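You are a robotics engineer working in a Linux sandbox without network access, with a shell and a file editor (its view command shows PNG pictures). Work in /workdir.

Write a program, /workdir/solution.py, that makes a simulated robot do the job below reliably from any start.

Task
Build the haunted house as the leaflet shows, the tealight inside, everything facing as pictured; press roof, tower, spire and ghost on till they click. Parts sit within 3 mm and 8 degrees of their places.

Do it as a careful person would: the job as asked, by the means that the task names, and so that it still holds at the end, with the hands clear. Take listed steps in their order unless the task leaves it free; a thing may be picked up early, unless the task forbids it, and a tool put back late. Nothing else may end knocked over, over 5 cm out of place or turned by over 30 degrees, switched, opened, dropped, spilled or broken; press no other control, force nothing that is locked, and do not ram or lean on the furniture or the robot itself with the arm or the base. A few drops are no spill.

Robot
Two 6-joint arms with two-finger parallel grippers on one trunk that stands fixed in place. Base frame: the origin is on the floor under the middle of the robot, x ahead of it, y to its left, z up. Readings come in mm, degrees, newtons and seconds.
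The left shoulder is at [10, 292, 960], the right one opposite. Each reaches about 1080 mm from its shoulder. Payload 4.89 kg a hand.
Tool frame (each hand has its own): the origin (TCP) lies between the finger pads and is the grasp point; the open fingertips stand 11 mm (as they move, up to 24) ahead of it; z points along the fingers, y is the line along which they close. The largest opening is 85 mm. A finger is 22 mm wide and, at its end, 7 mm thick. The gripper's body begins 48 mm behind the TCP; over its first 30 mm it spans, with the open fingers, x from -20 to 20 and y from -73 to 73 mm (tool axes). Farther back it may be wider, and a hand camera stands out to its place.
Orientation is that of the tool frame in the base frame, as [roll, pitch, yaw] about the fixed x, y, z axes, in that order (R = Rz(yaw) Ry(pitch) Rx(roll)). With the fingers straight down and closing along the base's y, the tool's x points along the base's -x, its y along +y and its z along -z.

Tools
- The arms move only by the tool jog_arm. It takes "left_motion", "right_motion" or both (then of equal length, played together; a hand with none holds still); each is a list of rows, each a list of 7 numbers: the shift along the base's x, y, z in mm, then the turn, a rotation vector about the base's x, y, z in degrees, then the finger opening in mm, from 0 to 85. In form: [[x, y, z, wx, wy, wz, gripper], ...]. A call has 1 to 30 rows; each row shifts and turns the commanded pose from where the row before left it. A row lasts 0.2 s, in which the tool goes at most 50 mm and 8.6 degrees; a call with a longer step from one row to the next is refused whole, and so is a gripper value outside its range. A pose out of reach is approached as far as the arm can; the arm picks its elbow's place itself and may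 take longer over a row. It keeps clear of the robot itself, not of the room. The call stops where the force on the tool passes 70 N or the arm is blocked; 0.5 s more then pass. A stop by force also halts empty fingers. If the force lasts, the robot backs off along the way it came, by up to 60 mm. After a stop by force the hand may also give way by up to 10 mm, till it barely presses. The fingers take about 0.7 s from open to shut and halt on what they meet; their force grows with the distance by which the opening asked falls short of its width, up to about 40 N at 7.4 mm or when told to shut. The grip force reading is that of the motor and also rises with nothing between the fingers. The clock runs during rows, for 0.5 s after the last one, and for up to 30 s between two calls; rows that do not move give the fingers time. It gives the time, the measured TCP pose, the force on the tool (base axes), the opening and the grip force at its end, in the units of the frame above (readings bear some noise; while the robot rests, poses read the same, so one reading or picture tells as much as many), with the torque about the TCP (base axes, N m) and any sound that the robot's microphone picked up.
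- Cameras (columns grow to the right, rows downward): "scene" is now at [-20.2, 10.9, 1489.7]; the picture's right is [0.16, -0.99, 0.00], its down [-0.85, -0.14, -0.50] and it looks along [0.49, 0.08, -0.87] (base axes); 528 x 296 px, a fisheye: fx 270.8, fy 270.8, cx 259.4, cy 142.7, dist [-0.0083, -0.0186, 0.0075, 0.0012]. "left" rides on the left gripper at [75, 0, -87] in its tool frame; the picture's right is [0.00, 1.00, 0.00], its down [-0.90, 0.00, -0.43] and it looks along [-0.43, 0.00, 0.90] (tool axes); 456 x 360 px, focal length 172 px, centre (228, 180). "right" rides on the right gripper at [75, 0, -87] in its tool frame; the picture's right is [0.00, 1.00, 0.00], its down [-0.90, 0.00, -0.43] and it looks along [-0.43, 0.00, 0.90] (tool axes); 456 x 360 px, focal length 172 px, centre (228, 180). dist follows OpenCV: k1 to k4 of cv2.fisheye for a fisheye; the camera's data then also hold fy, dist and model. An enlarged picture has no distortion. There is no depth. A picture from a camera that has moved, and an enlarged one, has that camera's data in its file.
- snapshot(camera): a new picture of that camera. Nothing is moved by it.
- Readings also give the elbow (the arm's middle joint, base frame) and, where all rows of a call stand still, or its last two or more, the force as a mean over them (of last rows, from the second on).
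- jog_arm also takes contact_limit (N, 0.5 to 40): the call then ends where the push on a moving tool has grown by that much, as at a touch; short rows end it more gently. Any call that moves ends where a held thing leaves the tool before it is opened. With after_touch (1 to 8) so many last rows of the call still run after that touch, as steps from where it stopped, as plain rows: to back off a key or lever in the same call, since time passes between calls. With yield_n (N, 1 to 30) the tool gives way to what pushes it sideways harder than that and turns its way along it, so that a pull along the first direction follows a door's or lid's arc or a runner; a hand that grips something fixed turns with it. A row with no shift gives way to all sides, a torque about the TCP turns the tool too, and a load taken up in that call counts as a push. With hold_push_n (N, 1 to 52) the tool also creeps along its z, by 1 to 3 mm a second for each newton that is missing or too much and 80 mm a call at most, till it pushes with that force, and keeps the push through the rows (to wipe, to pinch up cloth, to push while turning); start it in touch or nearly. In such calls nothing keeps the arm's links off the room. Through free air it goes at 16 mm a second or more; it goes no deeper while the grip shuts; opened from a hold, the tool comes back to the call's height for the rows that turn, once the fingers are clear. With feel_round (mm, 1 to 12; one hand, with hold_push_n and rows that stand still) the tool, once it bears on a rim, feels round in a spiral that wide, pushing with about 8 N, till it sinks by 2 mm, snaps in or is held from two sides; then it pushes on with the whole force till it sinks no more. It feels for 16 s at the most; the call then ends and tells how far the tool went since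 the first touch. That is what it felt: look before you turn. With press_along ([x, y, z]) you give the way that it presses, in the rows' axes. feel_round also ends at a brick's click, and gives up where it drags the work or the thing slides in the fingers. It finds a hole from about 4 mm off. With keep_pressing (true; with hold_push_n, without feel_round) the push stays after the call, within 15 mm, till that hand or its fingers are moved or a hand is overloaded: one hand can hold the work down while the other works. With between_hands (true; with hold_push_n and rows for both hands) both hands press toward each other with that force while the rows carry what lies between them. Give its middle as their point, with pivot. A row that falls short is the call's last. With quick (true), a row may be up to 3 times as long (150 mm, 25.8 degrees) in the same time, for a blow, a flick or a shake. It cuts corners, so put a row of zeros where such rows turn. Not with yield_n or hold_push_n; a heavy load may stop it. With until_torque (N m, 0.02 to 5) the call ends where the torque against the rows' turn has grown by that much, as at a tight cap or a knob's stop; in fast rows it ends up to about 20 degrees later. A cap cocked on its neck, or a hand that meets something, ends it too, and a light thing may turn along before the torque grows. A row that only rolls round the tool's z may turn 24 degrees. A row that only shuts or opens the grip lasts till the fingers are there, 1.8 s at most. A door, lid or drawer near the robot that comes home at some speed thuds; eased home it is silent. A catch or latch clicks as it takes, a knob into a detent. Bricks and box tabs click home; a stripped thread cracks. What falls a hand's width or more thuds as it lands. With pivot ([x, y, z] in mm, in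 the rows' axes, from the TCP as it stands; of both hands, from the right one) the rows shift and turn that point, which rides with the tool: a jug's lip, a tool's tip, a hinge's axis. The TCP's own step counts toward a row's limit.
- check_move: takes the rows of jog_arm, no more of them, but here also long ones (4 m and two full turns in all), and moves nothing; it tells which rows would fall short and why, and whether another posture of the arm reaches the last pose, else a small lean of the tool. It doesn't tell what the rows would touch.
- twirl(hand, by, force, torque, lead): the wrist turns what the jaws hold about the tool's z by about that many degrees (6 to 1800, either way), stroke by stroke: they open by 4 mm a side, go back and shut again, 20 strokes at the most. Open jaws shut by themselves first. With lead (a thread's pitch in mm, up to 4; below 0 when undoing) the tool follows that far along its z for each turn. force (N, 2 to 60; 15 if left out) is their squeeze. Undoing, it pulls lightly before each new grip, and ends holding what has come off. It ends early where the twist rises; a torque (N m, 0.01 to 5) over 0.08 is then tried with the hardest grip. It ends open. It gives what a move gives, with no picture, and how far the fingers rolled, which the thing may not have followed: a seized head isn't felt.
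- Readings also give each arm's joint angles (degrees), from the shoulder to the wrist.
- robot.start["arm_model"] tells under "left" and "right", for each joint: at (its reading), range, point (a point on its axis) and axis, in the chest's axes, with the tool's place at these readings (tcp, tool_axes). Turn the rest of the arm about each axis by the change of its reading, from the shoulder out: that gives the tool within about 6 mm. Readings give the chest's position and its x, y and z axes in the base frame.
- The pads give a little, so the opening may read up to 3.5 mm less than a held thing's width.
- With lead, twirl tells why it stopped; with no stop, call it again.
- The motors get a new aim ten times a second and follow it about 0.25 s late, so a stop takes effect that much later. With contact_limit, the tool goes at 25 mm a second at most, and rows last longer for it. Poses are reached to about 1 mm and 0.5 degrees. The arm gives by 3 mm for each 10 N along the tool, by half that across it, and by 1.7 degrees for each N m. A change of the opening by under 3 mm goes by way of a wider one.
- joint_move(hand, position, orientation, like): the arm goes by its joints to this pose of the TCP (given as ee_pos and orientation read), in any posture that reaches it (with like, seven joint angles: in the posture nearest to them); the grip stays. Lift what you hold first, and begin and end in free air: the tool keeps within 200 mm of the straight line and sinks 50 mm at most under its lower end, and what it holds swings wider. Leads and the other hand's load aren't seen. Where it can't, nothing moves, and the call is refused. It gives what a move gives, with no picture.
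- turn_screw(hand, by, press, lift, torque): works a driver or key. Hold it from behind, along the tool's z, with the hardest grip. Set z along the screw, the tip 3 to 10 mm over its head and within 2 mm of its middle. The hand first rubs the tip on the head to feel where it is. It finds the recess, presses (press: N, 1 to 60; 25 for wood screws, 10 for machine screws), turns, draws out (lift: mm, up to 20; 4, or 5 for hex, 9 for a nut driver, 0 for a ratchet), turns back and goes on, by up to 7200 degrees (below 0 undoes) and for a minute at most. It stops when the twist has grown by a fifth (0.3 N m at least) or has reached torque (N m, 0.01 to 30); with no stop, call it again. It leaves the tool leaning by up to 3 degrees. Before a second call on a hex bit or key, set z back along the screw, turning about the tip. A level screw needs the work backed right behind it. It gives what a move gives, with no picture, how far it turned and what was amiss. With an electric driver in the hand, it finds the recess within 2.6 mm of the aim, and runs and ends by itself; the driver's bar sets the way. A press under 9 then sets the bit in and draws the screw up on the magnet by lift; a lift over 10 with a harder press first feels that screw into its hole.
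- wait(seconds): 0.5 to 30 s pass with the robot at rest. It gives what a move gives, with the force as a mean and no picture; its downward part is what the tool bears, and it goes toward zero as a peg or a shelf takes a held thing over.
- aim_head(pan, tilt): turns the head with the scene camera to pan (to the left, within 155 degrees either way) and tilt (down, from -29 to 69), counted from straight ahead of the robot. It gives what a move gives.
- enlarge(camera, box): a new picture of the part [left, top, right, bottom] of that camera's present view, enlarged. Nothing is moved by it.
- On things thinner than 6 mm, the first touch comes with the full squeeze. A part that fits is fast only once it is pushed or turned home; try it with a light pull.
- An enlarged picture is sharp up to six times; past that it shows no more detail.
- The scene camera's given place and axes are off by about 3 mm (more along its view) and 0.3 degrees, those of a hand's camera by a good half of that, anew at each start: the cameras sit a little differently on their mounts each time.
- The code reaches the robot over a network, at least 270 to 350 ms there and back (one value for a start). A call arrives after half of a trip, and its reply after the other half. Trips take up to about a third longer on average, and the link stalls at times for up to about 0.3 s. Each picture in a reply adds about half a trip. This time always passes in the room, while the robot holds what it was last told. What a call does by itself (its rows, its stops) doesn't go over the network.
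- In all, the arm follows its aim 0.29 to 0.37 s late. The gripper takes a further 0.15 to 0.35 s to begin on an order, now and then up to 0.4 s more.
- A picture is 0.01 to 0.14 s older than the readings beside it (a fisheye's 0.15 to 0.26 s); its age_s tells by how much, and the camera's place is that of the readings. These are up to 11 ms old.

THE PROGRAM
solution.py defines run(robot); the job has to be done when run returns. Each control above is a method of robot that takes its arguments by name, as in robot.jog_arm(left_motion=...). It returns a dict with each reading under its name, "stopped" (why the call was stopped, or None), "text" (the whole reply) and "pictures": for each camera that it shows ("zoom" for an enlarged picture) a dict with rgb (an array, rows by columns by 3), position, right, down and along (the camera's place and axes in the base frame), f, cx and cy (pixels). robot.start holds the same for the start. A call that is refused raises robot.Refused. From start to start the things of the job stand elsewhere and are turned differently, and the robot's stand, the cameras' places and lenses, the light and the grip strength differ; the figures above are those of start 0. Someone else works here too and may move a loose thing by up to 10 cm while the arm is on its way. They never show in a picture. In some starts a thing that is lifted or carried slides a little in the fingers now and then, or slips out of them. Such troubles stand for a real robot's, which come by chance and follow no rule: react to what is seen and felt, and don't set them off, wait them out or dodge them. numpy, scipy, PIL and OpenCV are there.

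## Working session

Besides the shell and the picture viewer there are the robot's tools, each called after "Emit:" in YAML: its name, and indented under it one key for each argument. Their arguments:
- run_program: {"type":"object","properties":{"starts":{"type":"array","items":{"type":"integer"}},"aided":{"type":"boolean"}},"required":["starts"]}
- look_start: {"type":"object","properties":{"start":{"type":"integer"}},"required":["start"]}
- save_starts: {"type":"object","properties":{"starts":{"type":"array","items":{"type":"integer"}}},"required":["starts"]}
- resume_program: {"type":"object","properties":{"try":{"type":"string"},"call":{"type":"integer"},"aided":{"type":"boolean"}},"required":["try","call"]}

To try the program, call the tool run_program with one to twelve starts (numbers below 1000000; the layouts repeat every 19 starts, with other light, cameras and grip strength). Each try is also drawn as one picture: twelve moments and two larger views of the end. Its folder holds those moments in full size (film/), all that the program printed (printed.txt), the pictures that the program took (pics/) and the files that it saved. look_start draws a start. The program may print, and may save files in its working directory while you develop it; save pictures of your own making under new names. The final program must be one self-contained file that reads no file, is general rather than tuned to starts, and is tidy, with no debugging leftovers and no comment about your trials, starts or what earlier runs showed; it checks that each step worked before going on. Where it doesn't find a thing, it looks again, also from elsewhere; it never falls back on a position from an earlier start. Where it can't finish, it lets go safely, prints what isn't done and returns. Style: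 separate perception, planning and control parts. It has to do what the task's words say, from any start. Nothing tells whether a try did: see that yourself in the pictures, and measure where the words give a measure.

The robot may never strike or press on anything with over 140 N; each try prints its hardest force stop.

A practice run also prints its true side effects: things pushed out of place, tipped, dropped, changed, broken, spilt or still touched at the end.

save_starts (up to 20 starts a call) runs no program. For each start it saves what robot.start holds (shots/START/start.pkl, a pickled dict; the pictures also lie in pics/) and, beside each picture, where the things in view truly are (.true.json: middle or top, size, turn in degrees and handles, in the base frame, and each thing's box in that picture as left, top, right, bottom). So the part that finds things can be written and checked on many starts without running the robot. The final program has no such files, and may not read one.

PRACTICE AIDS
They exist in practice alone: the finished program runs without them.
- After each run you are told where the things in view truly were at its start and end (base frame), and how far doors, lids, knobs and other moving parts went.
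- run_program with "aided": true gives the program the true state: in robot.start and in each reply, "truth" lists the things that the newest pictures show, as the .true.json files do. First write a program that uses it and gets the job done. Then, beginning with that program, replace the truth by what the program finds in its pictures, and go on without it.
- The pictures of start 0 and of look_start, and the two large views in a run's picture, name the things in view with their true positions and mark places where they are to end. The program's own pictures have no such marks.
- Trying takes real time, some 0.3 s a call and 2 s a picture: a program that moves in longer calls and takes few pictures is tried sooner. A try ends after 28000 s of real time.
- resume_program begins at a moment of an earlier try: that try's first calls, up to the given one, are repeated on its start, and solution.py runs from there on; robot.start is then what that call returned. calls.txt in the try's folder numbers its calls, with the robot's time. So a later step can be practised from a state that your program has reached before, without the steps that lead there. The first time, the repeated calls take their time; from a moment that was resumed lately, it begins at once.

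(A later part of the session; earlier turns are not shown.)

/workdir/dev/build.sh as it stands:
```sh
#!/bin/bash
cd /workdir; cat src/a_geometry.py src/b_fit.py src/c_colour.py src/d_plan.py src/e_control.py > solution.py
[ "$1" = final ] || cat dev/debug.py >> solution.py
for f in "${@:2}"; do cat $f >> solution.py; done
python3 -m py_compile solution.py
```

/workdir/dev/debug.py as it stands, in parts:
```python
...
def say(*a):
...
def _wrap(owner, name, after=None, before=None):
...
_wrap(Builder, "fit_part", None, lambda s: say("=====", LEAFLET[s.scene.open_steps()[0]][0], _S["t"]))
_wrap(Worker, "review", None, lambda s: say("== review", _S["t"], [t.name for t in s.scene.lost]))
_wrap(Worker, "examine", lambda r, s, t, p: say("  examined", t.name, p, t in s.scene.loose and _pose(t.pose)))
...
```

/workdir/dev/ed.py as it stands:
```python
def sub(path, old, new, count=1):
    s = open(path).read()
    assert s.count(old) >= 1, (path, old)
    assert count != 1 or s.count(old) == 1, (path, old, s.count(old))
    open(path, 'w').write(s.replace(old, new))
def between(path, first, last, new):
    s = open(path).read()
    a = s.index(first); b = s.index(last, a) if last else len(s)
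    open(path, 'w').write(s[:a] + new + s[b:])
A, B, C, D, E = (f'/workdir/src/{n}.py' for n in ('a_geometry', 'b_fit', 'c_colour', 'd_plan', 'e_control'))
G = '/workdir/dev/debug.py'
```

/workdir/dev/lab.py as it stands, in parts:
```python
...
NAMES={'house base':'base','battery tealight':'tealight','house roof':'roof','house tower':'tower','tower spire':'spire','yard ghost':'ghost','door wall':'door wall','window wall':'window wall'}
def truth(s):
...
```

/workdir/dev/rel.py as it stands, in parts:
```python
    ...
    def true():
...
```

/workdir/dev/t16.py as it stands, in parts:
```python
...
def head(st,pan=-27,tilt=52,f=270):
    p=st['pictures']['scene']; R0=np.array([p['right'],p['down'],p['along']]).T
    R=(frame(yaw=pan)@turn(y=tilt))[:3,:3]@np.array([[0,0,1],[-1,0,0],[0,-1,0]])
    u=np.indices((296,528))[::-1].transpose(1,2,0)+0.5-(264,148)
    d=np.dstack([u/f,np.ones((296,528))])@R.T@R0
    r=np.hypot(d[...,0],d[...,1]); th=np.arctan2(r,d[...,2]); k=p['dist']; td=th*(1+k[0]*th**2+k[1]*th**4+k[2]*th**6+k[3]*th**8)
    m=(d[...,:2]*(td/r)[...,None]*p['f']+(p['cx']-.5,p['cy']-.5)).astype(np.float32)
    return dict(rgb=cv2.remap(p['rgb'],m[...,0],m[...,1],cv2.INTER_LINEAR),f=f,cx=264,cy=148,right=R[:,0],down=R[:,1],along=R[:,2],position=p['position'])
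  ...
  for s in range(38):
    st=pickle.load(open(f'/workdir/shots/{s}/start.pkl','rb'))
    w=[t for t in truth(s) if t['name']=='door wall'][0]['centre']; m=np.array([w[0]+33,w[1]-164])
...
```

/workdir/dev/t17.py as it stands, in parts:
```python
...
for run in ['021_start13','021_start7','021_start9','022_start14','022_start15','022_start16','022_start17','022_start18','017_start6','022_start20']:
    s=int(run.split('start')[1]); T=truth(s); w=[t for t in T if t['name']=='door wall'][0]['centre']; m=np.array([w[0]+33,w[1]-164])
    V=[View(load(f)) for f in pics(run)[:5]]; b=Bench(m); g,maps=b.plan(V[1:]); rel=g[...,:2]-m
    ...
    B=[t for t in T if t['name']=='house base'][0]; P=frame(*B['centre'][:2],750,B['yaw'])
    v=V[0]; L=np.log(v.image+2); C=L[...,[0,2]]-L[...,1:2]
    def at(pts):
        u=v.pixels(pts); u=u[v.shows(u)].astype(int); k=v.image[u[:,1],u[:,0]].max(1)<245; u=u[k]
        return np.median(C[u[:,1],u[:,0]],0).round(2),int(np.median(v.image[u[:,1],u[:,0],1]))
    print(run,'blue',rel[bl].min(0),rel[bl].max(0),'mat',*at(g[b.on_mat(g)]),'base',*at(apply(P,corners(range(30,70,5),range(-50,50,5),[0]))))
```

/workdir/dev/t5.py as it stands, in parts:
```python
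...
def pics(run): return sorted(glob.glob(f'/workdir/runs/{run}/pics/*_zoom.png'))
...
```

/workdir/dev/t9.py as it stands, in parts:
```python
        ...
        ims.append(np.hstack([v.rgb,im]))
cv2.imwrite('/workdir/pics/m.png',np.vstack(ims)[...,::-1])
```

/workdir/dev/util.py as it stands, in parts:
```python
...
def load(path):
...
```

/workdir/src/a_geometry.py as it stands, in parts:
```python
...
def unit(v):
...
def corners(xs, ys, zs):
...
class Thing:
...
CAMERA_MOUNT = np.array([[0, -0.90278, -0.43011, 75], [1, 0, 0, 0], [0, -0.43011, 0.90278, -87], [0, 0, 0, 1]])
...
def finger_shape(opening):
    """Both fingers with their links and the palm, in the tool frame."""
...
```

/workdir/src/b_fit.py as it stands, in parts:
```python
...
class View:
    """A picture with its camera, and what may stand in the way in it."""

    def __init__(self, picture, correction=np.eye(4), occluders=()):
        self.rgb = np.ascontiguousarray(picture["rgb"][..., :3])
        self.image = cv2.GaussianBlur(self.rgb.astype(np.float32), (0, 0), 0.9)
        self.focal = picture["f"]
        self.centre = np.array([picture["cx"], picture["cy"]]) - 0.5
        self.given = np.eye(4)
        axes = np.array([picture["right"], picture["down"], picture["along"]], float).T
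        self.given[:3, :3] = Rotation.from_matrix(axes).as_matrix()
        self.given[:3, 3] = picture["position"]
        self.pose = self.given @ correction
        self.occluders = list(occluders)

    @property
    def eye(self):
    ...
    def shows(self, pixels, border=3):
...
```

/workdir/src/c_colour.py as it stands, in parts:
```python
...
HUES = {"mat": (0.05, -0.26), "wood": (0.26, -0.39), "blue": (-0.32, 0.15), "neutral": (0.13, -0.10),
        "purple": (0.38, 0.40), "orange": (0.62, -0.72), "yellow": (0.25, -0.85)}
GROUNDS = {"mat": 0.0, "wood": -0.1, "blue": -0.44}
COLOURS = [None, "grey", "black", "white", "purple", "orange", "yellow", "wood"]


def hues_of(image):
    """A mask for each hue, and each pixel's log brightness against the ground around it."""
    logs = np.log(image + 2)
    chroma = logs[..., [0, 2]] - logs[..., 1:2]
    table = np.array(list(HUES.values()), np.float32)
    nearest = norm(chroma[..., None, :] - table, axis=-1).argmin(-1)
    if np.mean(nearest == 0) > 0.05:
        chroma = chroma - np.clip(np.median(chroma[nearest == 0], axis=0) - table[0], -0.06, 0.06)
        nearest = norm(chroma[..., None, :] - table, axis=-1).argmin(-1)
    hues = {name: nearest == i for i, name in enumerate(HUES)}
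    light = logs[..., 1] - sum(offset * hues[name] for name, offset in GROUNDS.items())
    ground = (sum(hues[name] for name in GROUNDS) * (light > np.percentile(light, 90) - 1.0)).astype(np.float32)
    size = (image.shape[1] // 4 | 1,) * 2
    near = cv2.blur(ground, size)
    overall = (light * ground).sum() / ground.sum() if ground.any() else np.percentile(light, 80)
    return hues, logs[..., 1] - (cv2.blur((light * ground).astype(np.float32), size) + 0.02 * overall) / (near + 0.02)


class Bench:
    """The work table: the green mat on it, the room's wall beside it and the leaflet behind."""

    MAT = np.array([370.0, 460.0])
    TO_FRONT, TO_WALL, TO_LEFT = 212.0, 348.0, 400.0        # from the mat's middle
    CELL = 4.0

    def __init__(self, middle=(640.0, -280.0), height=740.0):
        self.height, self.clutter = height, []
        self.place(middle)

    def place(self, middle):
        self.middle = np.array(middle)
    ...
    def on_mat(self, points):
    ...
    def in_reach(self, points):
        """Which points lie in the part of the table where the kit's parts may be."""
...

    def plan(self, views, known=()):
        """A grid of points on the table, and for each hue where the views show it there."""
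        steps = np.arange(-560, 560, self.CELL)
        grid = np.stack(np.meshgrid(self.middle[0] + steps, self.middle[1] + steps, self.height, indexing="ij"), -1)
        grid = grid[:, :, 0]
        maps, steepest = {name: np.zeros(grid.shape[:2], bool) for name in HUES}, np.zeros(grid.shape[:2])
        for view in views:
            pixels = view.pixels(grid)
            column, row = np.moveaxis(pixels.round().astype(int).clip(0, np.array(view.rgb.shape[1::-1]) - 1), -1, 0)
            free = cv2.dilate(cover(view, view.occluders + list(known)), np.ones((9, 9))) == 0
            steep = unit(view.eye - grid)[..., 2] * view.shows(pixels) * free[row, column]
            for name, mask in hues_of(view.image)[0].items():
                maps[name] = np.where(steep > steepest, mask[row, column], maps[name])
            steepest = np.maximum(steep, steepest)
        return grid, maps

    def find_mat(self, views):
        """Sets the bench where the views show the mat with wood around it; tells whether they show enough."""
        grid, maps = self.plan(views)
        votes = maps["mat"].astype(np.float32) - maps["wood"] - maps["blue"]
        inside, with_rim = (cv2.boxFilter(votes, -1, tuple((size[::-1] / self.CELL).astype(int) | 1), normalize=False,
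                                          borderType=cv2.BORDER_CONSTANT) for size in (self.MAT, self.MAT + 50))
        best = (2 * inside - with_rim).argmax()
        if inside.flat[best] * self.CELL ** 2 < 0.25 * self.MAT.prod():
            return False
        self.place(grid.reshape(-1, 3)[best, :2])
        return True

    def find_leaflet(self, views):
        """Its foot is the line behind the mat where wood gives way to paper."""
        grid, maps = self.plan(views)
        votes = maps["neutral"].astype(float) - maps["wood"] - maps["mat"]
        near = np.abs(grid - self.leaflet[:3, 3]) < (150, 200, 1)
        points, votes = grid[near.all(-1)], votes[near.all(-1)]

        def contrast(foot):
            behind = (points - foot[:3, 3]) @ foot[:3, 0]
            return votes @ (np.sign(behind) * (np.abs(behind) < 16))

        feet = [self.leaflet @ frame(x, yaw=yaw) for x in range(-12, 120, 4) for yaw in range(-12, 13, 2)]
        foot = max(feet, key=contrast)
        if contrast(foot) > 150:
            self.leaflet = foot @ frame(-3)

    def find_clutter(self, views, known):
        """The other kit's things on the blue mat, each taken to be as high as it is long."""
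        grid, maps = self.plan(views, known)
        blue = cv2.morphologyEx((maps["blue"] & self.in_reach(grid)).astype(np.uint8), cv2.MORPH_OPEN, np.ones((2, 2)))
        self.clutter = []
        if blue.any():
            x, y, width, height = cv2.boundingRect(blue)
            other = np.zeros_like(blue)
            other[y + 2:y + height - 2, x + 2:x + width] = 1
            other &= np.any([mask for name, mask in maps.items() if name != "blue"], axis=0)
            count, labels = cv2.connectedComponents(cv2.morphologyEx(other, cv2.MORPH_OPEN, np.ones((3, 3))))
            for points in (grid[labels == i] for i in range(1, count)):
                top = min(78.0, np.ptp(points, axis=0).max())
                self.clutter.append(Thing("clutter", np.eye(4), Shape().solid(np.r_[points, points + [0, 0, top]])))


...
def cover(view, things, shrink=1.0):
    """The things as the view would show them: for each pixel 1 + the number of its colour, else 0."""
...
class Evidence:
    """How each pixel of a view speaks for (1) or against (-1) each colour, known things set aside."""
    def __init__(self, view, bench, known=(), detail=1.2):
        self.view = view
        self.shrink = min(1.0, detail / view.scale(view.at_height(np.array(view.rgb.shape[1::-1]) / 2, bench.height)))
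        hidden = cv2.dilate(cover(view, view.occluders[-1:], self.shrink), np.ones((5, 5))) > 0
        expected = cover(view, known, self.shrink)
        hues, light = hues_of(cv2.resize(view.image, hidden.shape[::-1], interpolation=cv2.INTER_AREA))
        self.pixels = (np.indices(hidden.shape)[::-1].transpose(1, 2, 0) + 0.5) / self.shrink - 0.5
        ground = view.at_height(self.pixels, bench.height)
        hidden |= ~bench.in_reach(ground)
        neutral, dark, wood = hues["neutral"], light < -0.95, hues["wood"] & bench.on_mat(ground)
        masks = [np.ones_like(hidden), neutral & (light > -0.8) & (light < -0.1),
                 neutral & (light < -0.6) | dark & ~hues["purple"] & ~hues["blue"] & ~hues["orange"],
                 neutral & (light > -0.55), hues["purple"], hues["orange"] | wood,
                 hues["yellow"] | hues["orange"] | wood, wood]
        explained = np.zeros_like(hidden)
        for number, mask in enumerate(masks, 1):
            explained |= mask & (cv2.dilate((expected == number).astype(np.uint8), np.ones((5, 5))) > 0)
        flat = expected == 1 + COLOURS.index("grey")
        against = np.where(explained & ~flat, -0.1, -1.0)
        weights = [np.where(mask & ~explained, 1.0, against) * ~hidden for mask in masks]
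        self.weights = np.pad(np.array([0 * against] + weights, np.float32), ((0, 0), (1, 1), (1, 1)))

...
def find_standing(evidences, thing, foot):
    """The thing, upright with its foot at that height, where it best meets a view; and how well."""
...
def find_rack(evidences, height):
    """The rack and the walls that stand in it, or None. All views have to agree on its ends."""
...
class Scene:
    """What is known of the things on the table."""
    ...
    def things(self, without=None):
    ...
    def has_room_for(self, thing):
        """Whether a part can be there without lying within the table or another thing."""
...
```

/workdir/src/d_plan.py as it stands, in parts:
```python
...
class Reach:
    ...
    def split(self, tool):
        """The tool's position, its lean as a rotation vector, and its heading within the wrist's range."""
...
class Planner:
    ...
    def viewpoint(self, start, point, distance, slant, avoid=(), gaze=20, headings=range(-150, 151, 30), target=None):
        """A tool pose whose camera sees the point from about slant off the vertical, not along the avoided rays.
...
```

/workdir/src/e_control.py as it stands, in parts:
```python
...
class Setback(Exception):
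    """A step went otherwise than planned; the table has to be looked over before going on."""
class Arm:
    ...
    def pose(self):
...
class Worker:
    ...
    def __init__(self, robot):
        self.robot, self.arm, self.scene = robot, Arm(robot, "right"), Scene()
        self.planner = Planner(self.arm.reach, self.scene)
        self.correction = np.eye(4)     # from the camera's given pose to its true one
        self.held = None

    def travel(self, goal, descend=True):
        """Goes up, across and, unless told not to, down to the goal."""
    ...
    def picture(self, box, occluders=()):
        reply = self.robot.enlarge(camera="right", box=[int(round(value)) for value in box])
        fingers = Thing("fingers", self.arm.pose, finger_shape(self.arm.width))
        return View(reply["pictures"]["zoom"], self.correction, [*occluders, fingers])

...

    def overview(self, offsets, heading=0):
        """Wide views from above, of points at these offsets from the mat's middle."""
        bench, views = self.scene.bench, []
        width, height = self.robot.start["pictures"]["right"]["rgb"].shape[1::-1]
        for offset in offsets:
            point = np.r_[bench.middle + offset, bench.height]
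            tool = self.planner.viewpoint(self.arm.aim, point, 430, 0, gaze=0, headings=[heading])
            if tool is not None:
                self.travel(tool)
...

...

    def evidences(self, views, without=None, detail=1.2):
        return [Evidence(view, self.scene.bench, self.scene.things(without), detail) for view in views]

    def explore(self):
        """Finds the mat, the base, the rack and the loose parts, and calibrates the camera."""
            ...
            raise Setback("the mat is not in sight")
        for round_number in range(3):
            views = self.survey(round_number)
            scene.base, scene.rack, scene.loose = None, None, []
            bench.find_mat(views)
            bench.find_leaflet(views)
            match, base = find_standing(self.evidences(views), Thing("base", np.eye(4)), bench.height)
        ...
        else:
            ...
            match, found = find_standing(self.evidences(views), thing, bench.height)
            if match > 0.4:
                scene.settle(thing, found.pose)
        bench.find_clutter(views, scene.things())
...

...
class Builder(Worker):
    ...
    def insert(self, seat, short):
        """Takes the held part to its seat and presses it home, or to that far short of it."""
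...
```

```bash
cd /workdir/dev && sed -i 's/v=V\[0\]; L/v=min(V,key=lambda v:norm(v.pixels(apply(P,[50,0,0]))-(228,180))); L/; s/int(np.median(v.image\[u\[:,1\],u\[:,0\],1\]))/np.median(v.image[u[:,1],u[:,0],1]).round()/' t17.py && python3 -W ignore t17.py
```

```text
021_start13 blue [-184.  264.] [180. 432.] mat [ 0.02 -0.23] 139.0 base [ 0.08 -0.07] 125.0
021_start7 blue [-184.  264.] [180. 444.] mat [-0.02 -0.23] 158.0 base [ 0.04 -0.06] 124.0
021_start9 blue [-184.  260.] [180. 436.] mat [ 0.06 -0.29] 141.0 base [ 0.13 -0.12] 74.0
022_start14 blue [-180.  264.] [180. 456.] mat [ 0.04 -0.26] 133.0 base [ 0.1  -0.08] 123.0
022_start15 blue [-184.  260.] [180. 452.] mat [ 0.09 -0.25] 146.0 base [ 0.15 -0.08] 133.0
022_start16 blue [-180.  264.] [184. 404.] mat [ 0.04 -0.26] 175.0 base [ 0.11 -0.1 ] 109.0
022_start17 blue [-180.  264.] [180. 436.] mat [ 0.06 -0.25] 129.0 base [ 0.13 -0.08] 109.0
022_start18 blue [-180.  264.] [180. 404.] mat [ 0.07 -0.26] 145.0 base [ 0.13 -0.09] 124.0
017_start6 blue [-180.  260.] [100. 404.] mat [ 0.05 -0.25] 171.0 base [ 0.09 -0.08] 163.0
022_start20 blue [-180.  260.] [180. 472.] mat [-0.13 -0.18] 192.0 base [-0.09  0.02] 188.0
```

```bash
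cd /workdir/dev && cp -r ../src ../old/src_022 && cat > /tmp/e.py <<'E'
import sys; sys.path.insert(0,'/workdir/dev')
from ed import *
between(C,'GROUNDS = ','COLOURS = ','GROUNDS = {"mat": 0.0, "wood": -0.1, "blue": -0.44, "burnt": -0.2}\n')
between(C,'def hues_of(image):','    light = logs','''def burnt_out(image):
    """The large areas that are too bright for the camera."""
    _, labels, sizes, _ = cv2.connectedComponentsWithStats((image[..., 1] > 246).astype(np.uint8))
    large = (labels > 0) & (sizes[labels, cv2.CC_STAT_AREA] > 0.06 * image.any(-1).sum())
    return cv2.dilate(large.astype(np.uint8), np.ones((3, 3))) > 0


def hues_of(image):
    """A mask for each hue and for what is burnt out, and each pixel's log brightness against the ground around it."""
    logs, burnt = np.log(image + 2), burnt_out(image)
    chroma = logs[..., [0, 2]] - logs[..., 1:2]
    table = np.array(list(HUES.values()), np.float32)

    def nearest(shift):
        return np.where(image.any(-1) & ~burnt, norm(chroma[..., None, :] - shift - table, axis=-1).argmin(-1), -1)

    numbers = nearest(0)
    if np.sum(numbers == 0) > 0.05 * np.sum(numbers >= 0):
        numbers = nearest(np.clip(np.median(chroma[numbers == 0], axis=0) - table[0], -0.06, 0.06))
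    hues = {name: numbers == i for i, name in enumerate(HUES)} | {"burnt": burnt}
''')
sub(C,'''    TO_FRONT, TO_WALL, TO_LEFT = 212.0, 348.0, 400.0        # from the mat's middle''','''    TO_FRONT, TO_WALL, TO_BLUE, TO_LEFT = 212.0, 348.0, 260.0, 400.0        # from the mat's middle''')
sub(C,'''the green mat on it, the room's wall beside it and the leaflet behind.''','''a green mat on it, a blue one to its left, the room's wall to its right, the leaflet behind.''')
between(C,'    def plan(self, views, known=()):','    def find_leaflet','''    def plan(self, views, known=()):
        """A grid of points on the table, and their colours in the steepest views; black where none shows them."""
        steps = np.arange(-140, 141) * self.CELL
        grid = np.stack(np.meshgrid(self.middle[0] + steps, self.middle[1] + steps, self.height, indexing="ij"), -1)
        grid = grid[:, :, 0]
        image, steepest = np.zeros(grid.shape, np.float32), np.zeros(grid.shape[:2])
        for view in views:
            pixels = view.pixels(grid)
            column, row = np.moveaxis(pixels.round().astype(int).clip(0, np.array(view.rgb.shape[1::-1]) - 1), -1, 0)
            free = cv2.dilate(cover(view, view.occluders + list(known)), np.ones((9, 9))) == 0
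            steep = unit(view.eye - grid)[..., 2] * view.shows(pixels) * free[row, column]
            image[steep > steepest] = view.image[row, column][steep > steepest]
            steepest = np.maximum(steep, steepest)
        return grid, image

    def find_mat(self, views):
        """Sets the bench where the views show the two mats with wood around them.

        Gives the tint of the views, as a factor for each channel, or None if they show too little.
        """
        grid, image = self.plan(views)
        x, y = np.moveaxis(grid[..., :2] - self.middle, -1, 0)
        table, mat = (np.abs(x) < self.TO_FRONT) & (y > 60 - self.TO_WALL), self.on_mat(grid)
        blue = (np.abs(x) < self.MAT[0] / 2 - 3) & (y > self.TO_BLUE)
        pattern = {"mat": 2.0 * mat - table, "blue": 2.0 * blue - table, "wood": table - 2.0 * (mat | blue),
                   "burnt": 0.3 * table - 1.3 * blue}

        def match(tint):
            hues = hues_of(image / tint)[0]
            votes = sum(cv2.filter2D(hues[name].astype(float), -1, weights, borderType=cv2.BORDER_CONSTANT)
                        for name, weights in pattern.items())
            return votes.max(), grid.reshape(-1, 3)[votes.argmax(), :2], hues["mat"]

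        tints = np.exp(corners(np.linspace(-0.2, 0.2, 5), [0], np.linspace(-0.2, 0.2, 5))).astype(np.float32)
        score, middle, green = max(map(match, tints), key=lambda found: found[0])
        if score * self.CELL ** 2 < 0.35 * self.MAT.prod():
            return None
        self.place(middle)
        colours = image[green & self.on_mat(grid) & (image.max(-1) < 240)]
        if len(colours) < 100:
            return np.ones(3)
        return np.median((colours + 2) / (colours[:, 1:2] + 2), axis=0) / np.exp(np.insert(HUES["mat"], 1, 0))

''')
sub(C,'''        grid, maps = self.plan(views)
        votes = maps["neutral"]''','''        grid, image = self.plan(views)
        maps = hues_of(image)[0]
        votes = maps["neutral"]''')
sub(C,'''        grid, maps = self.plan(views, known)
''','''        grid, image = self.plan(views, known)
        maps = hues_of(image)[0]
''')
sub(C,"        explained = np.zeros_like(hidden)\n","        explained = hues[\"burnt\"].copy()\n")
sub(B,'''    def __init__(self, picture, correction=np.eye(4), occluders=()):''','''    def __init__(self, picture, correction=np.eye(4), occluders=(), tint=1.0):''')
sub(B,"cv2.GaussianBlur(self.rgb.astype(np.float32), (0, 0), 0.9)","cv2.GaussianBlur((self.rgb / tint).astype(np.float32), (0, 0), 0.9)")
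sub(E,"self.correction, [*occluders, fingers])","self.correction, [*occluders, fingers], self.tint)")
sub(E,"""to its true one
""","""to its true one
        self.tint = np.ones(3)          # the camera's colour cast
""")
between(E,'    def overview(self','    def evidences(','''    def overview(self, offsets, heading=0, zoom=2):
        """Views from above, of points at these offsets from the mat's middle."""
        bench, views = self.scene.bench, []
        width, height = self.robot.start["pictures"]["right"]["rgb"].shape[1::-1]
        for offset in offsets:
            point = np.r_[bench.middle + offset, bench.height]
            tool = self.planner.viewpoint(self.arm.aim, point, 430, 0, gaze=0, headings=[heading])
            if tool is not None:
                self.travel(tool)
                views.append(self.picture([width / 2 * (1 - 1 / zoom), 0, width / 2 * (1 + 1 / zoom), height / zoom]))
        return views

    def survey(self, round_number):
        """Views of the whole work area; each round looks from other places."""
        if round_number % 2 == 0:
            return self.overview([(-100, 130), (-100, -120), (115, -120), (115, 130)])
        return self.overview([(-40, 240), (40, 20), (-40, -180), (150, -100), (150, 150)], -90)

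''')
between(E,'''    def explore(self):''','''        for round_number in range(3):
            views = self.survey(round_number)
            scene.base,''','''    def find_bench(self):
        """Looks for the mat ahead of the arm, and learns the camera's colour cast from it."""
        for offset in ((0, 0), (-170, 60), (150, 100), (0, 280)):
            if (tint := self.scene.bench.find_mat(self.overview([offset], zoom=1))) is not None:
                self.tint = self.tint * tint
                return
        raise Setback("the mat is not in sight")

    def explore(self):
        """Finds the mat, the base, the rack and the loose parts, and calibrates the camera."""
        scene, bench = self.scene, self.scene.bench
        self.find_bench()
''')
E
python3 /tmp/e.py; cat > t18.py <<'E'
from t5 import *
import time
o=''
for s in range(38):
    st=pickle.load(open(f'/workdir/shots/{s}/start.pkl','rb'))
    w=[t for t in truth(s) if t['name']=='door wall'][0]['centre']; m=np.array([w[0]+33,w[1]-164]); o+=f'{s}:'
    for c in ('right','left'):
        v=View(st['pictures'][c]); v.occluders=[Thing('fingers',v.given@inv(CAMERA_MOUNT),finger_shape(85))]
        b=Bench(); t=time.time(); r=b.find_mat([v]); o+=f' {(b.middle-m).astype(int)} {np.log(r)[::2].round(2)}' if r is not None else ' None'
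    o+=' |\n'[1+(s%2)]
print(re.sub(' +',' ',o),time.time()-t)
E
python3 t18.py
```

```text
0: [-6 0] [-0.01 -0. ] [-2 0] [-0.04 0.02]|1: [-5 0] [0.01 0. ] [-1 0] [-0. 0.01]
2: [0 2] [-0.01 0.03] [0 2] [-0. 0.]|3: [-8 0] [-0.01 0.01] [-4 -4] [-0.01 0.02]
4: [-5 -4] [-0.03 0.01] [-1 0] [-0.01 0.02]|5: [-3 -4] [ 0.05 -0.03] [1 4] [ 0.01 -0.01]
6: [-36 -32] [0.04 0.15] None|7: [ 4 -4] [-0.03 0.09] [-4 0] [0. 0.01]
8: [-4 -4] [-0.03 0.02] [-4 0] [0.01 0.01]|9: [-33 -10] [0.02 0.06] [ 3 -2] [ 0.01 -0. ]
10: [-6 -4] [-0.03 0.04] [-6 4] [ 0.04 -0.02]|11: [-8 0] [-0.05 0.05] [-4 -4] [ 0.01 -0.01]
12: [-2 -2] [0. 0.02] [-2 -2] [-0.02 0. ]|13: [-472 120] [0.17 0.13] [-4 0] [-0.04 0.03]
14: [-4 0] [-0.03 0.03] [-4 0] [ 0.03 -0.02]|15: [ 0 -12] [0.08 0.14] [-4 0] [-0.02 0.02]
16: [-3 0] [-0.02 0. ] [-3 0] [-0.03 0.03]|17: [-2 0] [-0.01 0.04] [-2 0] [0.01 0.01]
18: [ 0 -4] [0.02 0. ] [0 0] [ 0.01 -0.01]|19: [-6 -4] [ 0.02 -0.01] [-2 -4] [ 0.02 -0.01]
20: [-317 92] [0.02 0.2 ] [-5 0] [-0.02 0.02]|21: [ 0 -2] [-0.02 0.02] [ 0 -6] [-0.03 0.02]
22: [-4 -4] [-0. 0.01] [-4 4] [0. 0.01]|23: [-33 -8] [0.05 0.01] [-1 0] [-0.02 0.02]
24: [-3 0] [-0.02 0.06] [-3 0] [-0.05 0.05]|25: [-36 -8] [-0.03 0.02] [-4 4] [ 0.01 -0.01]
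26: [-36 -76] [-0.01 0.1 ] [0 0] [ 0.02 -0. ]|27: [-4 -4] [0.02 0.02] [-4 0] [ 0.05 -0.01]
28: [-37 -6] [0.06 0.16] [-1 -2] [-0.04 0.02]|29: [-6 -4] [-0.06 0.06] [-6 -4] [-0.04 0.04]
30: [-32 -12] [-0. 0.05] [-4 0] [0.02 0. ]|31: [-2 -2] [ 0.03 -0.01] [-6 -2] [ 0.01 -0.01]
32: [-36 -8] [0.03 0.11] [-4 0] [-0.06 0.03]|33: [-36 -4] [-0.01 0.07] [-4 0] [-0.01 0.01]
34: [-4 0] [-0.02 0.02] [0 4] [-0.11 0.07]|35: [-3 -4] [ 0.05 -0.03] [1 0] [0.01 0. ]
36: [-34 -8] [0.1 0.09] [-2 0] [-0. 0.02]|37: [-4 0] [-0.03 0.01] [0 0] [ 0. -0.02]
 1.892204999923706
```

```bash
cd /workdir/dev && cat > /tmp/e.py <<'E'
import sys; sys.path.insert(0,'/workdir/dev')
from ed import *
sub(B,"cv2.GaussianBlur((self.rgb / tint).astype(np.float32), (0, 0), 0.9)","cv2.GaussianBlur(self.rgb.astype(np.float32), (0, 0), 0.9)")
sub(B,"occluders=(), tint=1.0):","occluders=(), cast=(0.0, 0.0)):")
sub(B,"        self.occluders = list(occluders)\n","        self.occluders, self.cast = list(occluders), cast\n")
sub(C,"(image[..., 1] > 246).astype(np.uint8))","((image[..., :2].max(-1) > 243) & (image[..., 1] > 215)).astype(np.uint8))")
sub(C,'''    _, labels, sizes, _ = cv2.connectedComponentsWithStats(((image[..., :2].max(-1) > 243) & (image[..., 1] > 215)).astype(np.uint8))''','''    bright = (image[..., :2].max(-1) > 243) & (image[..., 1] > 215)
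    _, labels, sizes, _ = cv2.connectedComponentsWithStats(bright.astype(np.uint8))''')
between(C,'def hues_of(image):','    table = np.array','''def chroma_of(colours):
    return np.log((colours[..., [0, 2]] + 2) / (colours[..., 1:2] + 2))


def hues_of(image, cast):
    """A mask for each hue and for what is burnt out, and each pixel's log brightness against the ground around it."""
    logs, burnt, chroma = np.log(image + 2), burnt_out(image), chroma_of(image) - np.float32(cast)
''')
between(C,'    def find_mat(self','    def find_leaflet','''    def find_mat(self, views):
        """Sets the bench where the views show both mats with wood around them.

        Gives the colour cast under which they do so best, or None if they show too little.
        """
        grid, image = self.plan(views)
        x, y = np.moveaxis(grid[..., :2] - self.middle, -1, 0)
        table, green = (np.abs(x) < self.TO_FRONT) & (y > 60 - self.TO_WALL), self.on_mat(grid)
        blue = (np.abs(x) < self.MAT[0] / 2 - 3) & (y > self.TO_BLUE)
        pattern = {"blue": 2.0 * blue - table, "mat": 2.0 * green - table, "wood": table - 2.0 * (green | blue),
                   "burnt": 0.3 * table - 1.3 * blue}

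        def match(cast):
            hues = hues_of(image, cast)[0]
            votes = [cv2.filter2D(hues[name].astype(float), -1, weights, borderType=cv2.BORDER_CONSTANT)
                     for name, weights in pattern.items()]
            total = sum(votes) * (votes[0] > 500)
            return total.max(), grid.reshape(-1, 3)[total.argmax(), :2], hues["mat"], cast

        casts = itertools.product(np.linspace(-0.2, 0.2, 5), repeat=2)
        score, middle, mat, cast = max(map(match, casts), key=lambda found: found[0])
        if score * self.CELL ** 2 < 0.35 * self.MAT.prod():
            return None
        self.place(middle)
        colours = image[mat & self.on_mat(grid)]
        return np.median(chroma_of(colours), axis=0) - HUES["mat"] if len(colours) > 100 else cast

''')
sub(C,"        maps = hues_of(image)[0]\n        votes","        maps = hues_of(image, views[0].cast)[0]\n        votes")
sub(C,"        maps = hues_of(image)[0]\n        blue","        maps = hues_of(image, views[0].cast)[0]\n        blue")
sub(C,"hues_of(cv2.resize(view.image, hidden.shape[::-1], interpolation=cv2.INTER_AREA))","hues_of(cv2.resize(view.image, hidden.shape[::-1], interpolation=cv2.INTER_AREA), view.cast)")
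sub(E,"[*occluders, fingers], self.tint)","[*occluders, fingers], self.cast)")
sub(E,"self.tint = np.ones(3)          #","self.cast = np.zeros(2)         #")
between(E,'    def find_bench(self):','            bench.find_leaflet(views)','''    def find_bench(self, views):
        """Places the bench and learns the camera's colour cast; tells whether the views allow that."""
        cast = self.scene.bench.find_mat(views)
        if cast is not None:
            self.cast = cast
            for view in views:
                view.cast = cast
        return cast is not None

    def explore(self):
        """Finds the mat, the base, the rack and the loose parts, and calibrates the camera."""
        scene, bench = self.scene, self.scene.bench
        offsets = (0, 60), (-170, 160), (150, 160), (0, 340)
        if not any(self.find_bench(self.overview([offset], zoom=1)) for offset in offsets):
            raise Setback("the mat is not in sight")
        for round_number in range(3):
            views = self.survey(round_number)
            scene.base, scene.rack, scene.loose = None, None, []
            self.find_bench(views)
''')
sub(G,'_wrap(Worker, "review"','_wrap(Bench, "find_mat", lambda r, s, v: say("  mat", s.middle, r, len(v)))\n_wrap(Worker, "review"')
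E
python3 /tmp/e.py; sed -i "s/np.log(r)\[::2\].round(2)/np.round(r,2)/; s/('right','left')/('right',)/; s/\[1+(s%2)\]/[1+(s%4==3)]/" t18.py; python3 t18.py; cat > t12.py <<'E'
from t5 import *
import time
for run in sys.argv[1:]:
    s=int(run.split('start')[1]); T=truth(s); w=[t for t in T if t['name']=='door wall'][0]['centre']; true=np.array([w[0]+33,w[1]-164])
    V=[View(load(f)) for f in pics(run)[1:5]]
    for v in V: v.occluders=[Thing('fingers',v.given@inv(CAMERA_MOUNT),finger_shape(85))]
    sc=Scene(); b=sc.bench; c=b.find_mat(V)
    for v in V: v.cast=c
    b.find_leaflet(V)
    ev=lambda:[Evidence(v,b,sc.things()) for v in V]
    m,sc.base=find_standing(ev(),Thing('base',np.eye(4)),740); E=ev(); r=find_rack(E,740)
    o=f'{run} {b.middle-true} {c.round(2)} leaf {b.leaflet[0,3]-true[0]:.0f} base {m:.2f} rack {r and (r[0].pose[:2,3]-w[:2]).round()}'
    if r: sc.rack,*sc.loose=r
    for n in ("roof", "spire", "tower", "tealight", "ghost"):
        m,f=find_standing(ev(),Thing(n,np.eye(4)),740); t=[t for t in T if NAMES.get(t['name'])==n][0]
        o+=f' {n[:3]} {m:.2f}/{norm(f.pose[:2,3]-t["centre"][:2]):.0f}'
        if m>0.4: sc.loose.append(f)
    print(o,flush=True)
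E
export OMP_NUM_THREADS=1 OPENBLAS_NUM_THREADS=1; (python3 t12.py 022_start{20,14,15,16,18} > /tmp/a & python3 t12.py 021_start{7,9,13} 017_start6 > /tmp/b; wait); cat /tmp/a /tmp/b
```

```text
0: [-6 0] [-0.01 0. ]|1: [-5 0] [0.01 0. ]|2: [0 2] [-0.01 0.03]|3: [-8 0] [-0.01 0.01]
4: [-1 -8] [-0.03 0.01]|5: [-3 -4] [ 0.05 -0.03]|6: [-40 -12] [0.04 0.15]|7: [-4 -4] [-0.04 0.07]
8: [-4 -4] [-0.03 0.03]|9: [-13 -10] [0. 0.04]|10: [-6 -4] [-0.03 0.04]|11: [-8 0] [-0.05 0.05]
12: [-2 -2] [0. 0.02]|13: [-40 -28] [0.02 0.17]|14: [-4 0] [-0.03 0.04]|15: [-4 -4] [0.09 0.15]
16: [-3 0] [-0.02 0.01]|17: [ 2 -4] [-0.01 0.04]|18: [0 0] [0.02 0. ]|19: [-6 0] [ 0.02 -0.01]
20: [-401 -420] [-0.02 0.1 ]|21: [ 0 -2] [-0.02 0.02]|22: [-4 -4] [-0. 0.01]|23: [-29 -8] [0.03 0.02]
24: [-3 0] [-0.02 0.06]|25: [-36 -8] [-0.03 0.02]|26: [-36 -76] [-0.02 0.1 ]|27: [-4 -4] [0.02 0.02]
28: [-5 -2] [0.06 0.16]|29: [-6 -4] [-0.06 0.07]|30: [-32 -12] [-0. 0.05]|31: [-2 -2] [ 0.03 -0.01]
32: [-36 -8] [0.03 0.12]|33: [-36 -4] [-0.01 0.08]|34: [-4 0] [-0.02 0.02]|35: [-3 -4] [ 0.05 -0.03]
36: [-34 -8] [0.1 0.1]|37: [ 0 -4] [-0.03 0.01]| 2.55535888671875
022_start20 [-1. -8.] [-0.15  0.28] leaf 199 base 0.00 rack None roo 0.82/2 spi 0.63/2 tow 0.07/287 tea 0.11/211 gho 0.37/199
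022_start14 [0. 0.] [-0.02 -0.  ] leaf 225 base 0.88 rack [1. 2.] roo 0.85/4 spi 0.75/3 tow 0.72/2 tea 0.84/1 gho 0.92/2
022_start15 [-4. -4.] [0.03 0.01] leaf 193 base 0.92 rack [ 0. -1.] roo 0.91/4 spi 0.85/3 tow 0.70/3 tea 0.71/3 gho 0.80/3
022_start16 [ 1. -4.] [-0.01 -0.02] leaf 238 base 0.84 rack [ 1. -1.] roo 0.88/3 spi 0.76/1 tow 0.70/1 tea 0.85/1 gho 0.91/1
022_start18 [ 0. -4.] [ 0.02 -0.  ] leaf 217 base 0.86 rack [0. 0.] roo 0.86/2 spi 0.77/1 tow 0.62/1 tea 0.83/0 gho 0.69/0
021_start7 [ 0. -4.] [-0.06  0.02] leaf 233 base 0.87 rack [-1.  1.] roo 0.86/2 spi 0.80/1 tow 0.89/1 tea 0.94/1 gho 0.82/1
021_start9 [-1. -2.] [ 0.   -0.02] leaf 252 base 0.89 rack [ 1. -3.] roo 0.90/5 spi 0.73/3 tow 0.72/2 tea 0.69/4 gho 0.83/3
021_start13 [-4. -4.] [-0.05  0.02] leaf 241 base 0.82 rack [-2.  0.] roo 0.94/3 spi 0.82/2 tow 0.66/2 tea 0.89/3 gho 0.81/2
017_start6 [ 0. -4.] [-0.01  0.  ] leaf 237 base 0.89 rack [2. 1.] roo 0.88/5 spi 0.72/4 tow 0.51/3 tea 0.49/312 gho 0.85/2
```

```bash
cd /workdir/dev && cat > /tmp/e.py <<'E'
import sys; sys.path.insert(0,'/workdir/dev')
from ed import *
sub(C,'def hues_of(image, cast):','''def colour_cast(views):
    """The shift of hues under which the views' well-exposed pixels are most like the table's common ones."""
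    colours = np.concatenate([view.image[(view.image[..., 1] > 50) & (view.image.max(-1) < 235)] for view in views])
    counts = np.histogram2d(*chroma_of(colours).T, bins=np.arange(-1.005, 1.01, 0.01))[0]
    density = np.sqrt(cv2.GaussianBlur(counts, (0, 0), 3))
    casts = np.array(list(itertools.product(range(-25, 26), repeat=2)))
    scores = sum(density[tuple((casts + np.round(100 + 100 * np.array(HUES[name])).astype(int)).T)]
                 for name in ("mat", "wood", "blue", "neutral"))
    return casts[scores.argmax()] / 100


def hues_of(image, cast):''')
between(C,'    def find_mat(self','    def find_leaflet','''    def find_mat(self, views):
        """Sets the bench where the views show both mats with wood around them; tells whether they show enough."""
        grid, hues = self.plan(views)
        x, y = np.moveaxis(grid[..., :2] - self.middle, -1, 0)
        table, green = (np.abs(x) < self.TO_FRONT) & (y > 60 - self.TO_WALL), self.on_mat(grid)
        blue = (np.abs(x) < self.MAT[0] / 2 - 3) & (y > self.TO_BLUE)
        pattern = {"blue": 2.0 * blue - table, "mat": 2.0 * green - table, "wood": table - 2.0 * (green | blue),
                   "burnt": 0.3 * table - 1.3 * blue}
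        votes = [cv2.filter2D(hues[name].astype(float), -1, weights, borderType=cv2.BORDER_CONSTANT)
                 for name, weights in pattern.items()]
        total = sum(votes) * (votes[0] > 500)
        if total.max() * self.CELL ** 2 < 0.35 * self.MAT.prod():
            return False
        self.place(grid.reshape(-1, 3)[total.argmax(), :2])
        return True

''')
sub(C,'''and their colours in the steepest views; black where none shows them."""''','''and for each hue where the steepest views show it there."""''')
sub(C,"        return grid, image\n","        return grid, hues_of(image, views[0].cast if views else 0)[0]\n")
sub(C,"        grid, image = self.plan(views)\n        maps = hues_of(image, views[0].cast)[0]\n","        grid, maps = self.plan(views)\n")
sub(C,"        grid, image = self.plan(views, known)\n        maps = hues_of(image, views[0].cast)[0]\n","        grid, maps = self.plan(views, known)\n")
between(E,'    def find_bench(self','    def explore','''    def find_bench(self, views):
        """Learns the camera's colour cast and places the bench; tells whether the views allow that."""
        for view in views:
            view.cast = self.cast = colour_cast(views)
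        return self.scene.bench.find_mat(views)

''')
sub(G,'say("  mat", s.middle, r, len(v))','say("  mat", s.middle, r, len(v), v[0].cast)')
E
python3 /tmp/e.py; sed -i "s/b=Bench(); t=time.time(); r=b.find_mat(\[v\]);/b=Bench(); t=time.time(); v.cast=colour_cast([v]); r=v.cast if b.find_mat([v]) else None;/" t18.py; python3 t18.py; sed -i 's/c=b.find_mat(V)/c=colour_cast(V)/; s/    b.find_leaflet(V)/    b.find_mat(V); b.find_leaflet(V)/' t12.py; export OMP_NUM_THREADS=1 OPENBLAS_NUM_THREADS=1; (python3 t12.py 022_start{20,15,18} > /tmp/a & python3 t12.py 021_start{7,13} 017_start6 > /tmp/b; wait); cat /tmp/a /tmp/b; head -8 ../runs/017_start6/log.txt | cut -c1-100
```

```text
0: [-38 -84] [ 0.18 -0.07]|1: [-37 4] [ 0.2 -0.06]|2: [ 0 -2] [-0.01 0.04]|3: [-36 -92] [ 0.19 -0.06]
4: [ 127 -204] [ 0.16 -0.06]|5: [-3 -8] [ 0.06 -0.01]|6: [-44 0] [ 0.16 -0.04]|7: [ 60 -168] [ 0.11 -0.02]
8: [-8 -8] [-0.02 0. ]|9: [-37 -86] [ 0.17 -0.06]|10: [-10 -4] [-0.03 0.08]|11: [-12 -4] [-0.06 0.06]
12: [-2 -6] [0. 0.02]|13: [ -4 -32] [ 0.13 -0.01]|14: [-36 -64] [ 0.16 -0.04]|15: [-16 0] [ 0.21 -0.03]
16: [-7 -4] [-0.02 0.02]|17: [ 22 -48] [ 0.18 -0.03]|18: [ 0 -4] [0.02 0.01]|19: [-6 -4] [0.02 0.01]
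20: None|21: [ 0 -6] [-0.02 0.04]|22: [ 0 -4] [0. 0.01]|23: [-25 -88] [ 0.19 -0.07]
24: [-7 -8] [-0.02 0.05]|25: [-36 -84] [ 0.16 -0.06]|26: [-36 -88] [ 0.17 -0.04]|27: [-4 -8] [0.03 0.02]
28: [-41 -2] [ 0.17 -0.04]|29: [-6 -4] [-0.06 0.05]|30: [-32 -76] [ 0.18 -0.04]|31: [-2 -2] [0.02 0.01]
32: [-40 -84] [ 0.15 -0.03]|33: [-40 -88] [0.18 0. ]|34: [-8 -4] [-0.03 0.04]|35: [-3 -4] [ 0.05 -0.01]
36: [-38 -68] [ 0.23 -0.06]|37: [ 0 -4] [-0.04 0.04]| 0.19479751586914062
022_start20 [ 3. -8.] [-0.15  0.07] leaf 203 base 0.83 rack [1. 2.] roo 0.83/3 spi 0.62/1 tow 0.75/3 tea 0.53/241 gho 0.53/305
022_start15 [-4. -4.] [0.03 0.01] leaf 193 base 0.92 rack [ 0. -1.] roo 0.91/4 spi 0.85/3 tow 0.70/3 tea 0.71/3 gho 0.80/3
022_start18 [ 0. -4.] [0.02 0.  ] leaf 217 base 0.86 rack [0. 0.] roo 0.86/2 spi 0.77/1 tow 0.62/1 tea 0.83/0 gho 0.69/0
021_start7 [ 0. -4.] [-0.07  0.02] leaf 233 base 0.87 rack [-1.  1.] roo 0.86/2 spi 0.80/1 tow 0.89/1 tea 0.94/1 gho 0.82/1
021_start13 [ 0. -4.] [-0.05  0.02] leaf 241 base 0.82 rack [-2.  0.] roo 0.94/3 spi 0.82/2 tow 0.66/2 tea 0.89/3 gho 0.81/2
017_start6 [-4. -4.] [-0.01  0.  ] leaf 237 base 0.89 rack [2. 1.] roo 0.88/5 spi 0.72/4 tow 0.51/3 tea 0.49/312 gho 0.85/2
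  standing base 0.89 [767.8 -261.1 740.0 yaw -143.7 tilt 0.0] 5.0s
  standing window wall 0.62 [740.7 -88.6 743.0 yaw -89.6 tilt 0.0] 6.2s
  standing roof 0.88 [872.8 -438.8 740.0 yaw 29.0 tilt 0.0] 0.9s
  standing spire 0.72 [632.3 -417.1 740.0 yaw 0.0 tilt 0.0] 0.5s
  standing tower 0.63 [913.0 -216.7 740.0 yaw 62.6 tilt 0.0] 0.3s
  standing tealight 0.64 [881.6 -6.3 740.0 yaw 0.0 tilt 0.0] 0.3s
  standing ghost 0.85 [600.6 -333.9 740.0 yaw 3.1 tilt 0.0] 0.4s
  rest base [767.1 -261.0 740.0 yaw -144.2 tilt 0.0] share 0.9 moved [-0.64, 0.11, 0.0] -0.49 ov001 
```

```bash
cd /workdir/dev && cat > /tmp/e.py <<'E'
import sys; sys.path.insert(0,'/workdir/dev')
from ed import *
sub(B,"occluders=(), cast=(0.0, 0.0)):","occluders=()):")
sub(B,"        self.occluders, self.cast = list(occluders), cast\n","        self.occluders = list(occluders)\n")
between(C,'def colour_cast(views):','    density = ','''def colour_cast(colours):
    """The shift of hues under which the well-exposed colours are most like the table's common ones."""
    colours = colours[(colours[:, 1] > 50) & (colours.max(1) < 235)]
    counts = np.histogram2d(*chroma_of(colours).T, bins=np.arange(-1.005, 1.01, 0.01))[0]
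''')
sub(C,"        return grid, hues_of(image, views[0].cast if views else 0)[0]\n","        return grid, image\n")
sub(C,'''and for each hue where the steepest views show it there."""''','''and their colours in the steepest views; black where none shows them."""''')
sub(C,"        grid, hues = self.plan(views)\n","        grid, image = self.plan(views)\n        self.cast = colour_cast(image[self.in_reach(grid)])\n        hues = hues_of(image, self.cast)[0]\n")
sub(C,"        grid, maps = self.plan(views)\n","        grid, image = self.plan(views)\n        maps = hues_of(image, self.cast)[0]\n")
sub(C,"        grid, maps = self.plan(views, known)\n","        grid, image = self.plan(views, known)\n        maps = hues_of(image, self.cast)[0]\n")
sub(C,"        self.height, self.clutter = height, []\n","        self.height, self.clutter = height, []\n        self.cast = np.zeros(2)     # how the light and the camera shift its hues\n")
sub(C,"cv2.INTER_AREA), view.cast)","cv2.INTER_AREA), bench.cast)")
sub(E,"[*occluders, fingers], self.cast)","[*occluders, fingers])")
sub(E,"        self.cast = np.zeros(2)         # the camera's colour cast\n","")
between(E,'    def find_bench(self','    def explore','')
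sub(E,"self.find_bench(self.overview(","bench.find_mat(self.overview(")
sub(E,"self.find_bench(views)","bench.find_mat(views)")
sub(G,'v[0].cast)','s.cast)')
E
python3 /tmp/e.py; sed -i "s/v.cast=colour_cast(\[v\]); r=v.cast if/r=b.cast+0 if b.find_mat([v]) and/; s/if b.find_mat(\[v\]) and b.find_mat(\[v\]) else/if b.find_mat([v]) else/" t18.py; python3 t18.py; sed -i 's/c=colour_cast(V)/b.find_mat(V); c=b.cast/; /v.cast=c/d; s/    b.find_mat(V); b.find_leaflet(V)/    b.find_leaflet(V)/' t12.py; cat > t19.py <<'E'
from t5 import *
rows=[]
for run,idx in (('022_start20',(0,2,3)),('017_start6',(4,))):
    V=[View(load(f)) for f in pics(run)[:5]]; b=Bench(); b.find_mat(V[1:])
    for i in idx:
        v=V[i]; v.occluders=[Thing('fingers',v.given@inv(CAMERA_MOUNT),finger_shape(85))]; e=Evidence(v,b)
        w=e.weights[1+COLOURS.index('white'),1:-1,1:-1]
        rows.append(np.vstack([v.rgb[::-1,::-1],cv2.resize(np.dstack([(w+1)*127]*3),v.rgb.shape[1::-1]).astype(np.uint8)[::-1,::-1]]))
cv2.imwrite('/workdir/pics/m.png',cv2.resize(np.hstack(rows),None,fx=.75,fy=.75,interpolation=cv2.INTER_AREA)[...,::-1])
E
python3 t19.py
```

```text
0: [-34 -4] [ 0. -0.02]|1: [-5 -4] [ 0.01 -0.01]|2: [ 0 -2] [-0.01 0.02]|3: [-36 -4] [0. 0.]
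4: [-1 -8] [-0.02 -0.01]|5: [-3 -8] [ 0.06 -0.02]|6: [-36 0] [-0.02 0.03]|7: [-4 -8] [-0.07 0.03]
8: [-8 -8] [-0.02 0. ]|9: [-33 -10] [ 0.01 -0.02]|10: [-10 -8] [-0.01 0.01]|11: [-12 -4] [-0.05 0.02]
12: [-2 -6] [0. 0.01]|13: [-40 0] [-0.03 0.04]|14: [-12 -4] [-0.02 0.01]|15: [-36 -4] [0.04 0.01]
16: [-7 -4] [-0.01 -0.01]|17: [ 2 -4] [0. 0.02]|18: [ 0 -4] [ 0.03 -0.03]|19: [-6 -4] [ 0.02 -0.01]
20: None|21: [ 0 -6] [-0.02 0.01]|22: [ 0 -4] [0. 0.]|23: [-25 -4] [ 0.03 -0.03]
24: [-7 -8] [-0.02 0.04]|25: [-32 -4] [-0.03 0. ]|26: [-32 -8] [-0.02 0.03]|27: [-4 -8] [0.03 0. ]
28: [-37 -2] [ 0.03 -0.01]|29: [-6 -4] [-0.06 0.06]|30: [-32 -4] [0. 0.01]|31: [-2 -2] [ 0.03 -0.01]
32: [-36 -4] [0. 0.01]|33: [-36 -4] [0. 0.04]|34: [-8 -4] [-0.02 0.01]|35: [-3 -4] [ 0.06 -0.04]
36: [-38 -4] [ 0.06 -0.01]|37: [ 0 -4] [-0.02 -0.01]| 0.12206220626831055
```

View /workdir/pics/m.png

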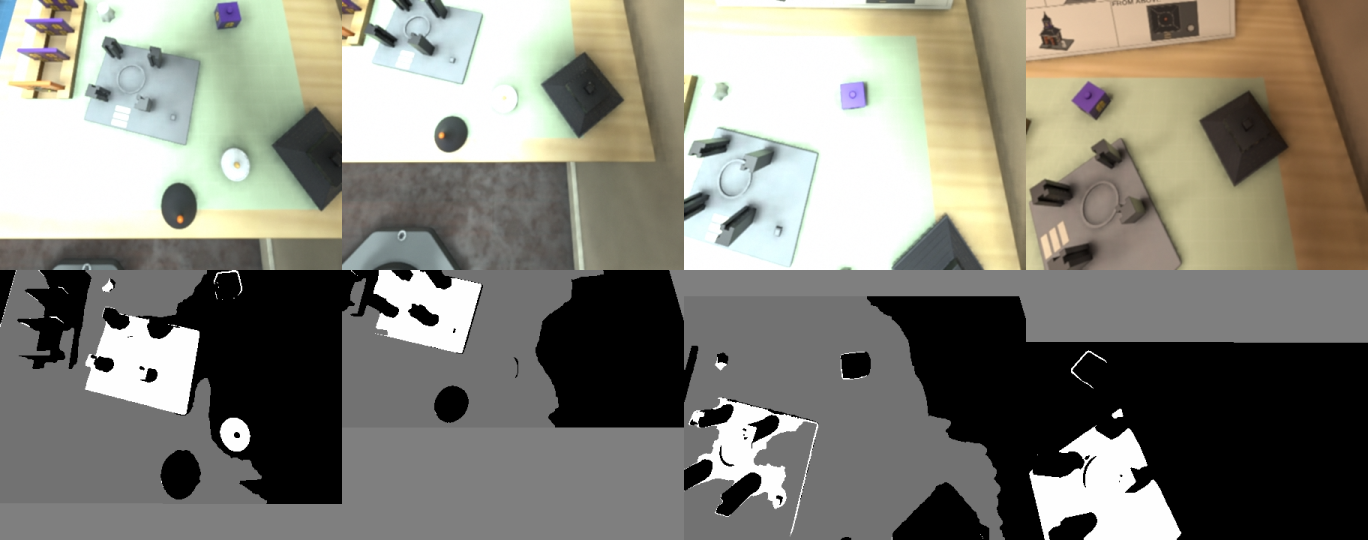

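```bash
cd /workdir/dev && cat > /tmp/e.py <<'E'
import sys; sys.path.insert(0,'/workdir/dev')
from ed import *
between(E,'    def survey(self','    def evidences(','''    def survey(self, round_number):
        """Views of the whole work area, each time from other places, so that the arm's shadow falls elsewhere too."""
        shift = np.array(next(self.shifts))
        if round_number % 2 == 0:
            return self.overview(shift + [(-100, 130), (-100, -120), (115, -120), (115, 130)])
        return self.overview(shift + [(-40, 240), (40, 20), (-40, -180), (150, -100), (150, 150)], -90)

''')
sub(E,"""to its true one
""","""to its true one
        self.shifts = itertools.cycle([(0, 0), (25, 40), (-25, -30), (25, -30), (-25, 40)])
""")
sub(E,"            if match > 0.4:\n","            if match > 0.4 and scene.has_room_for(found):\n")
E
python3 /tmp/e.py; ./build.sh dev
```

```text
(no output)
```

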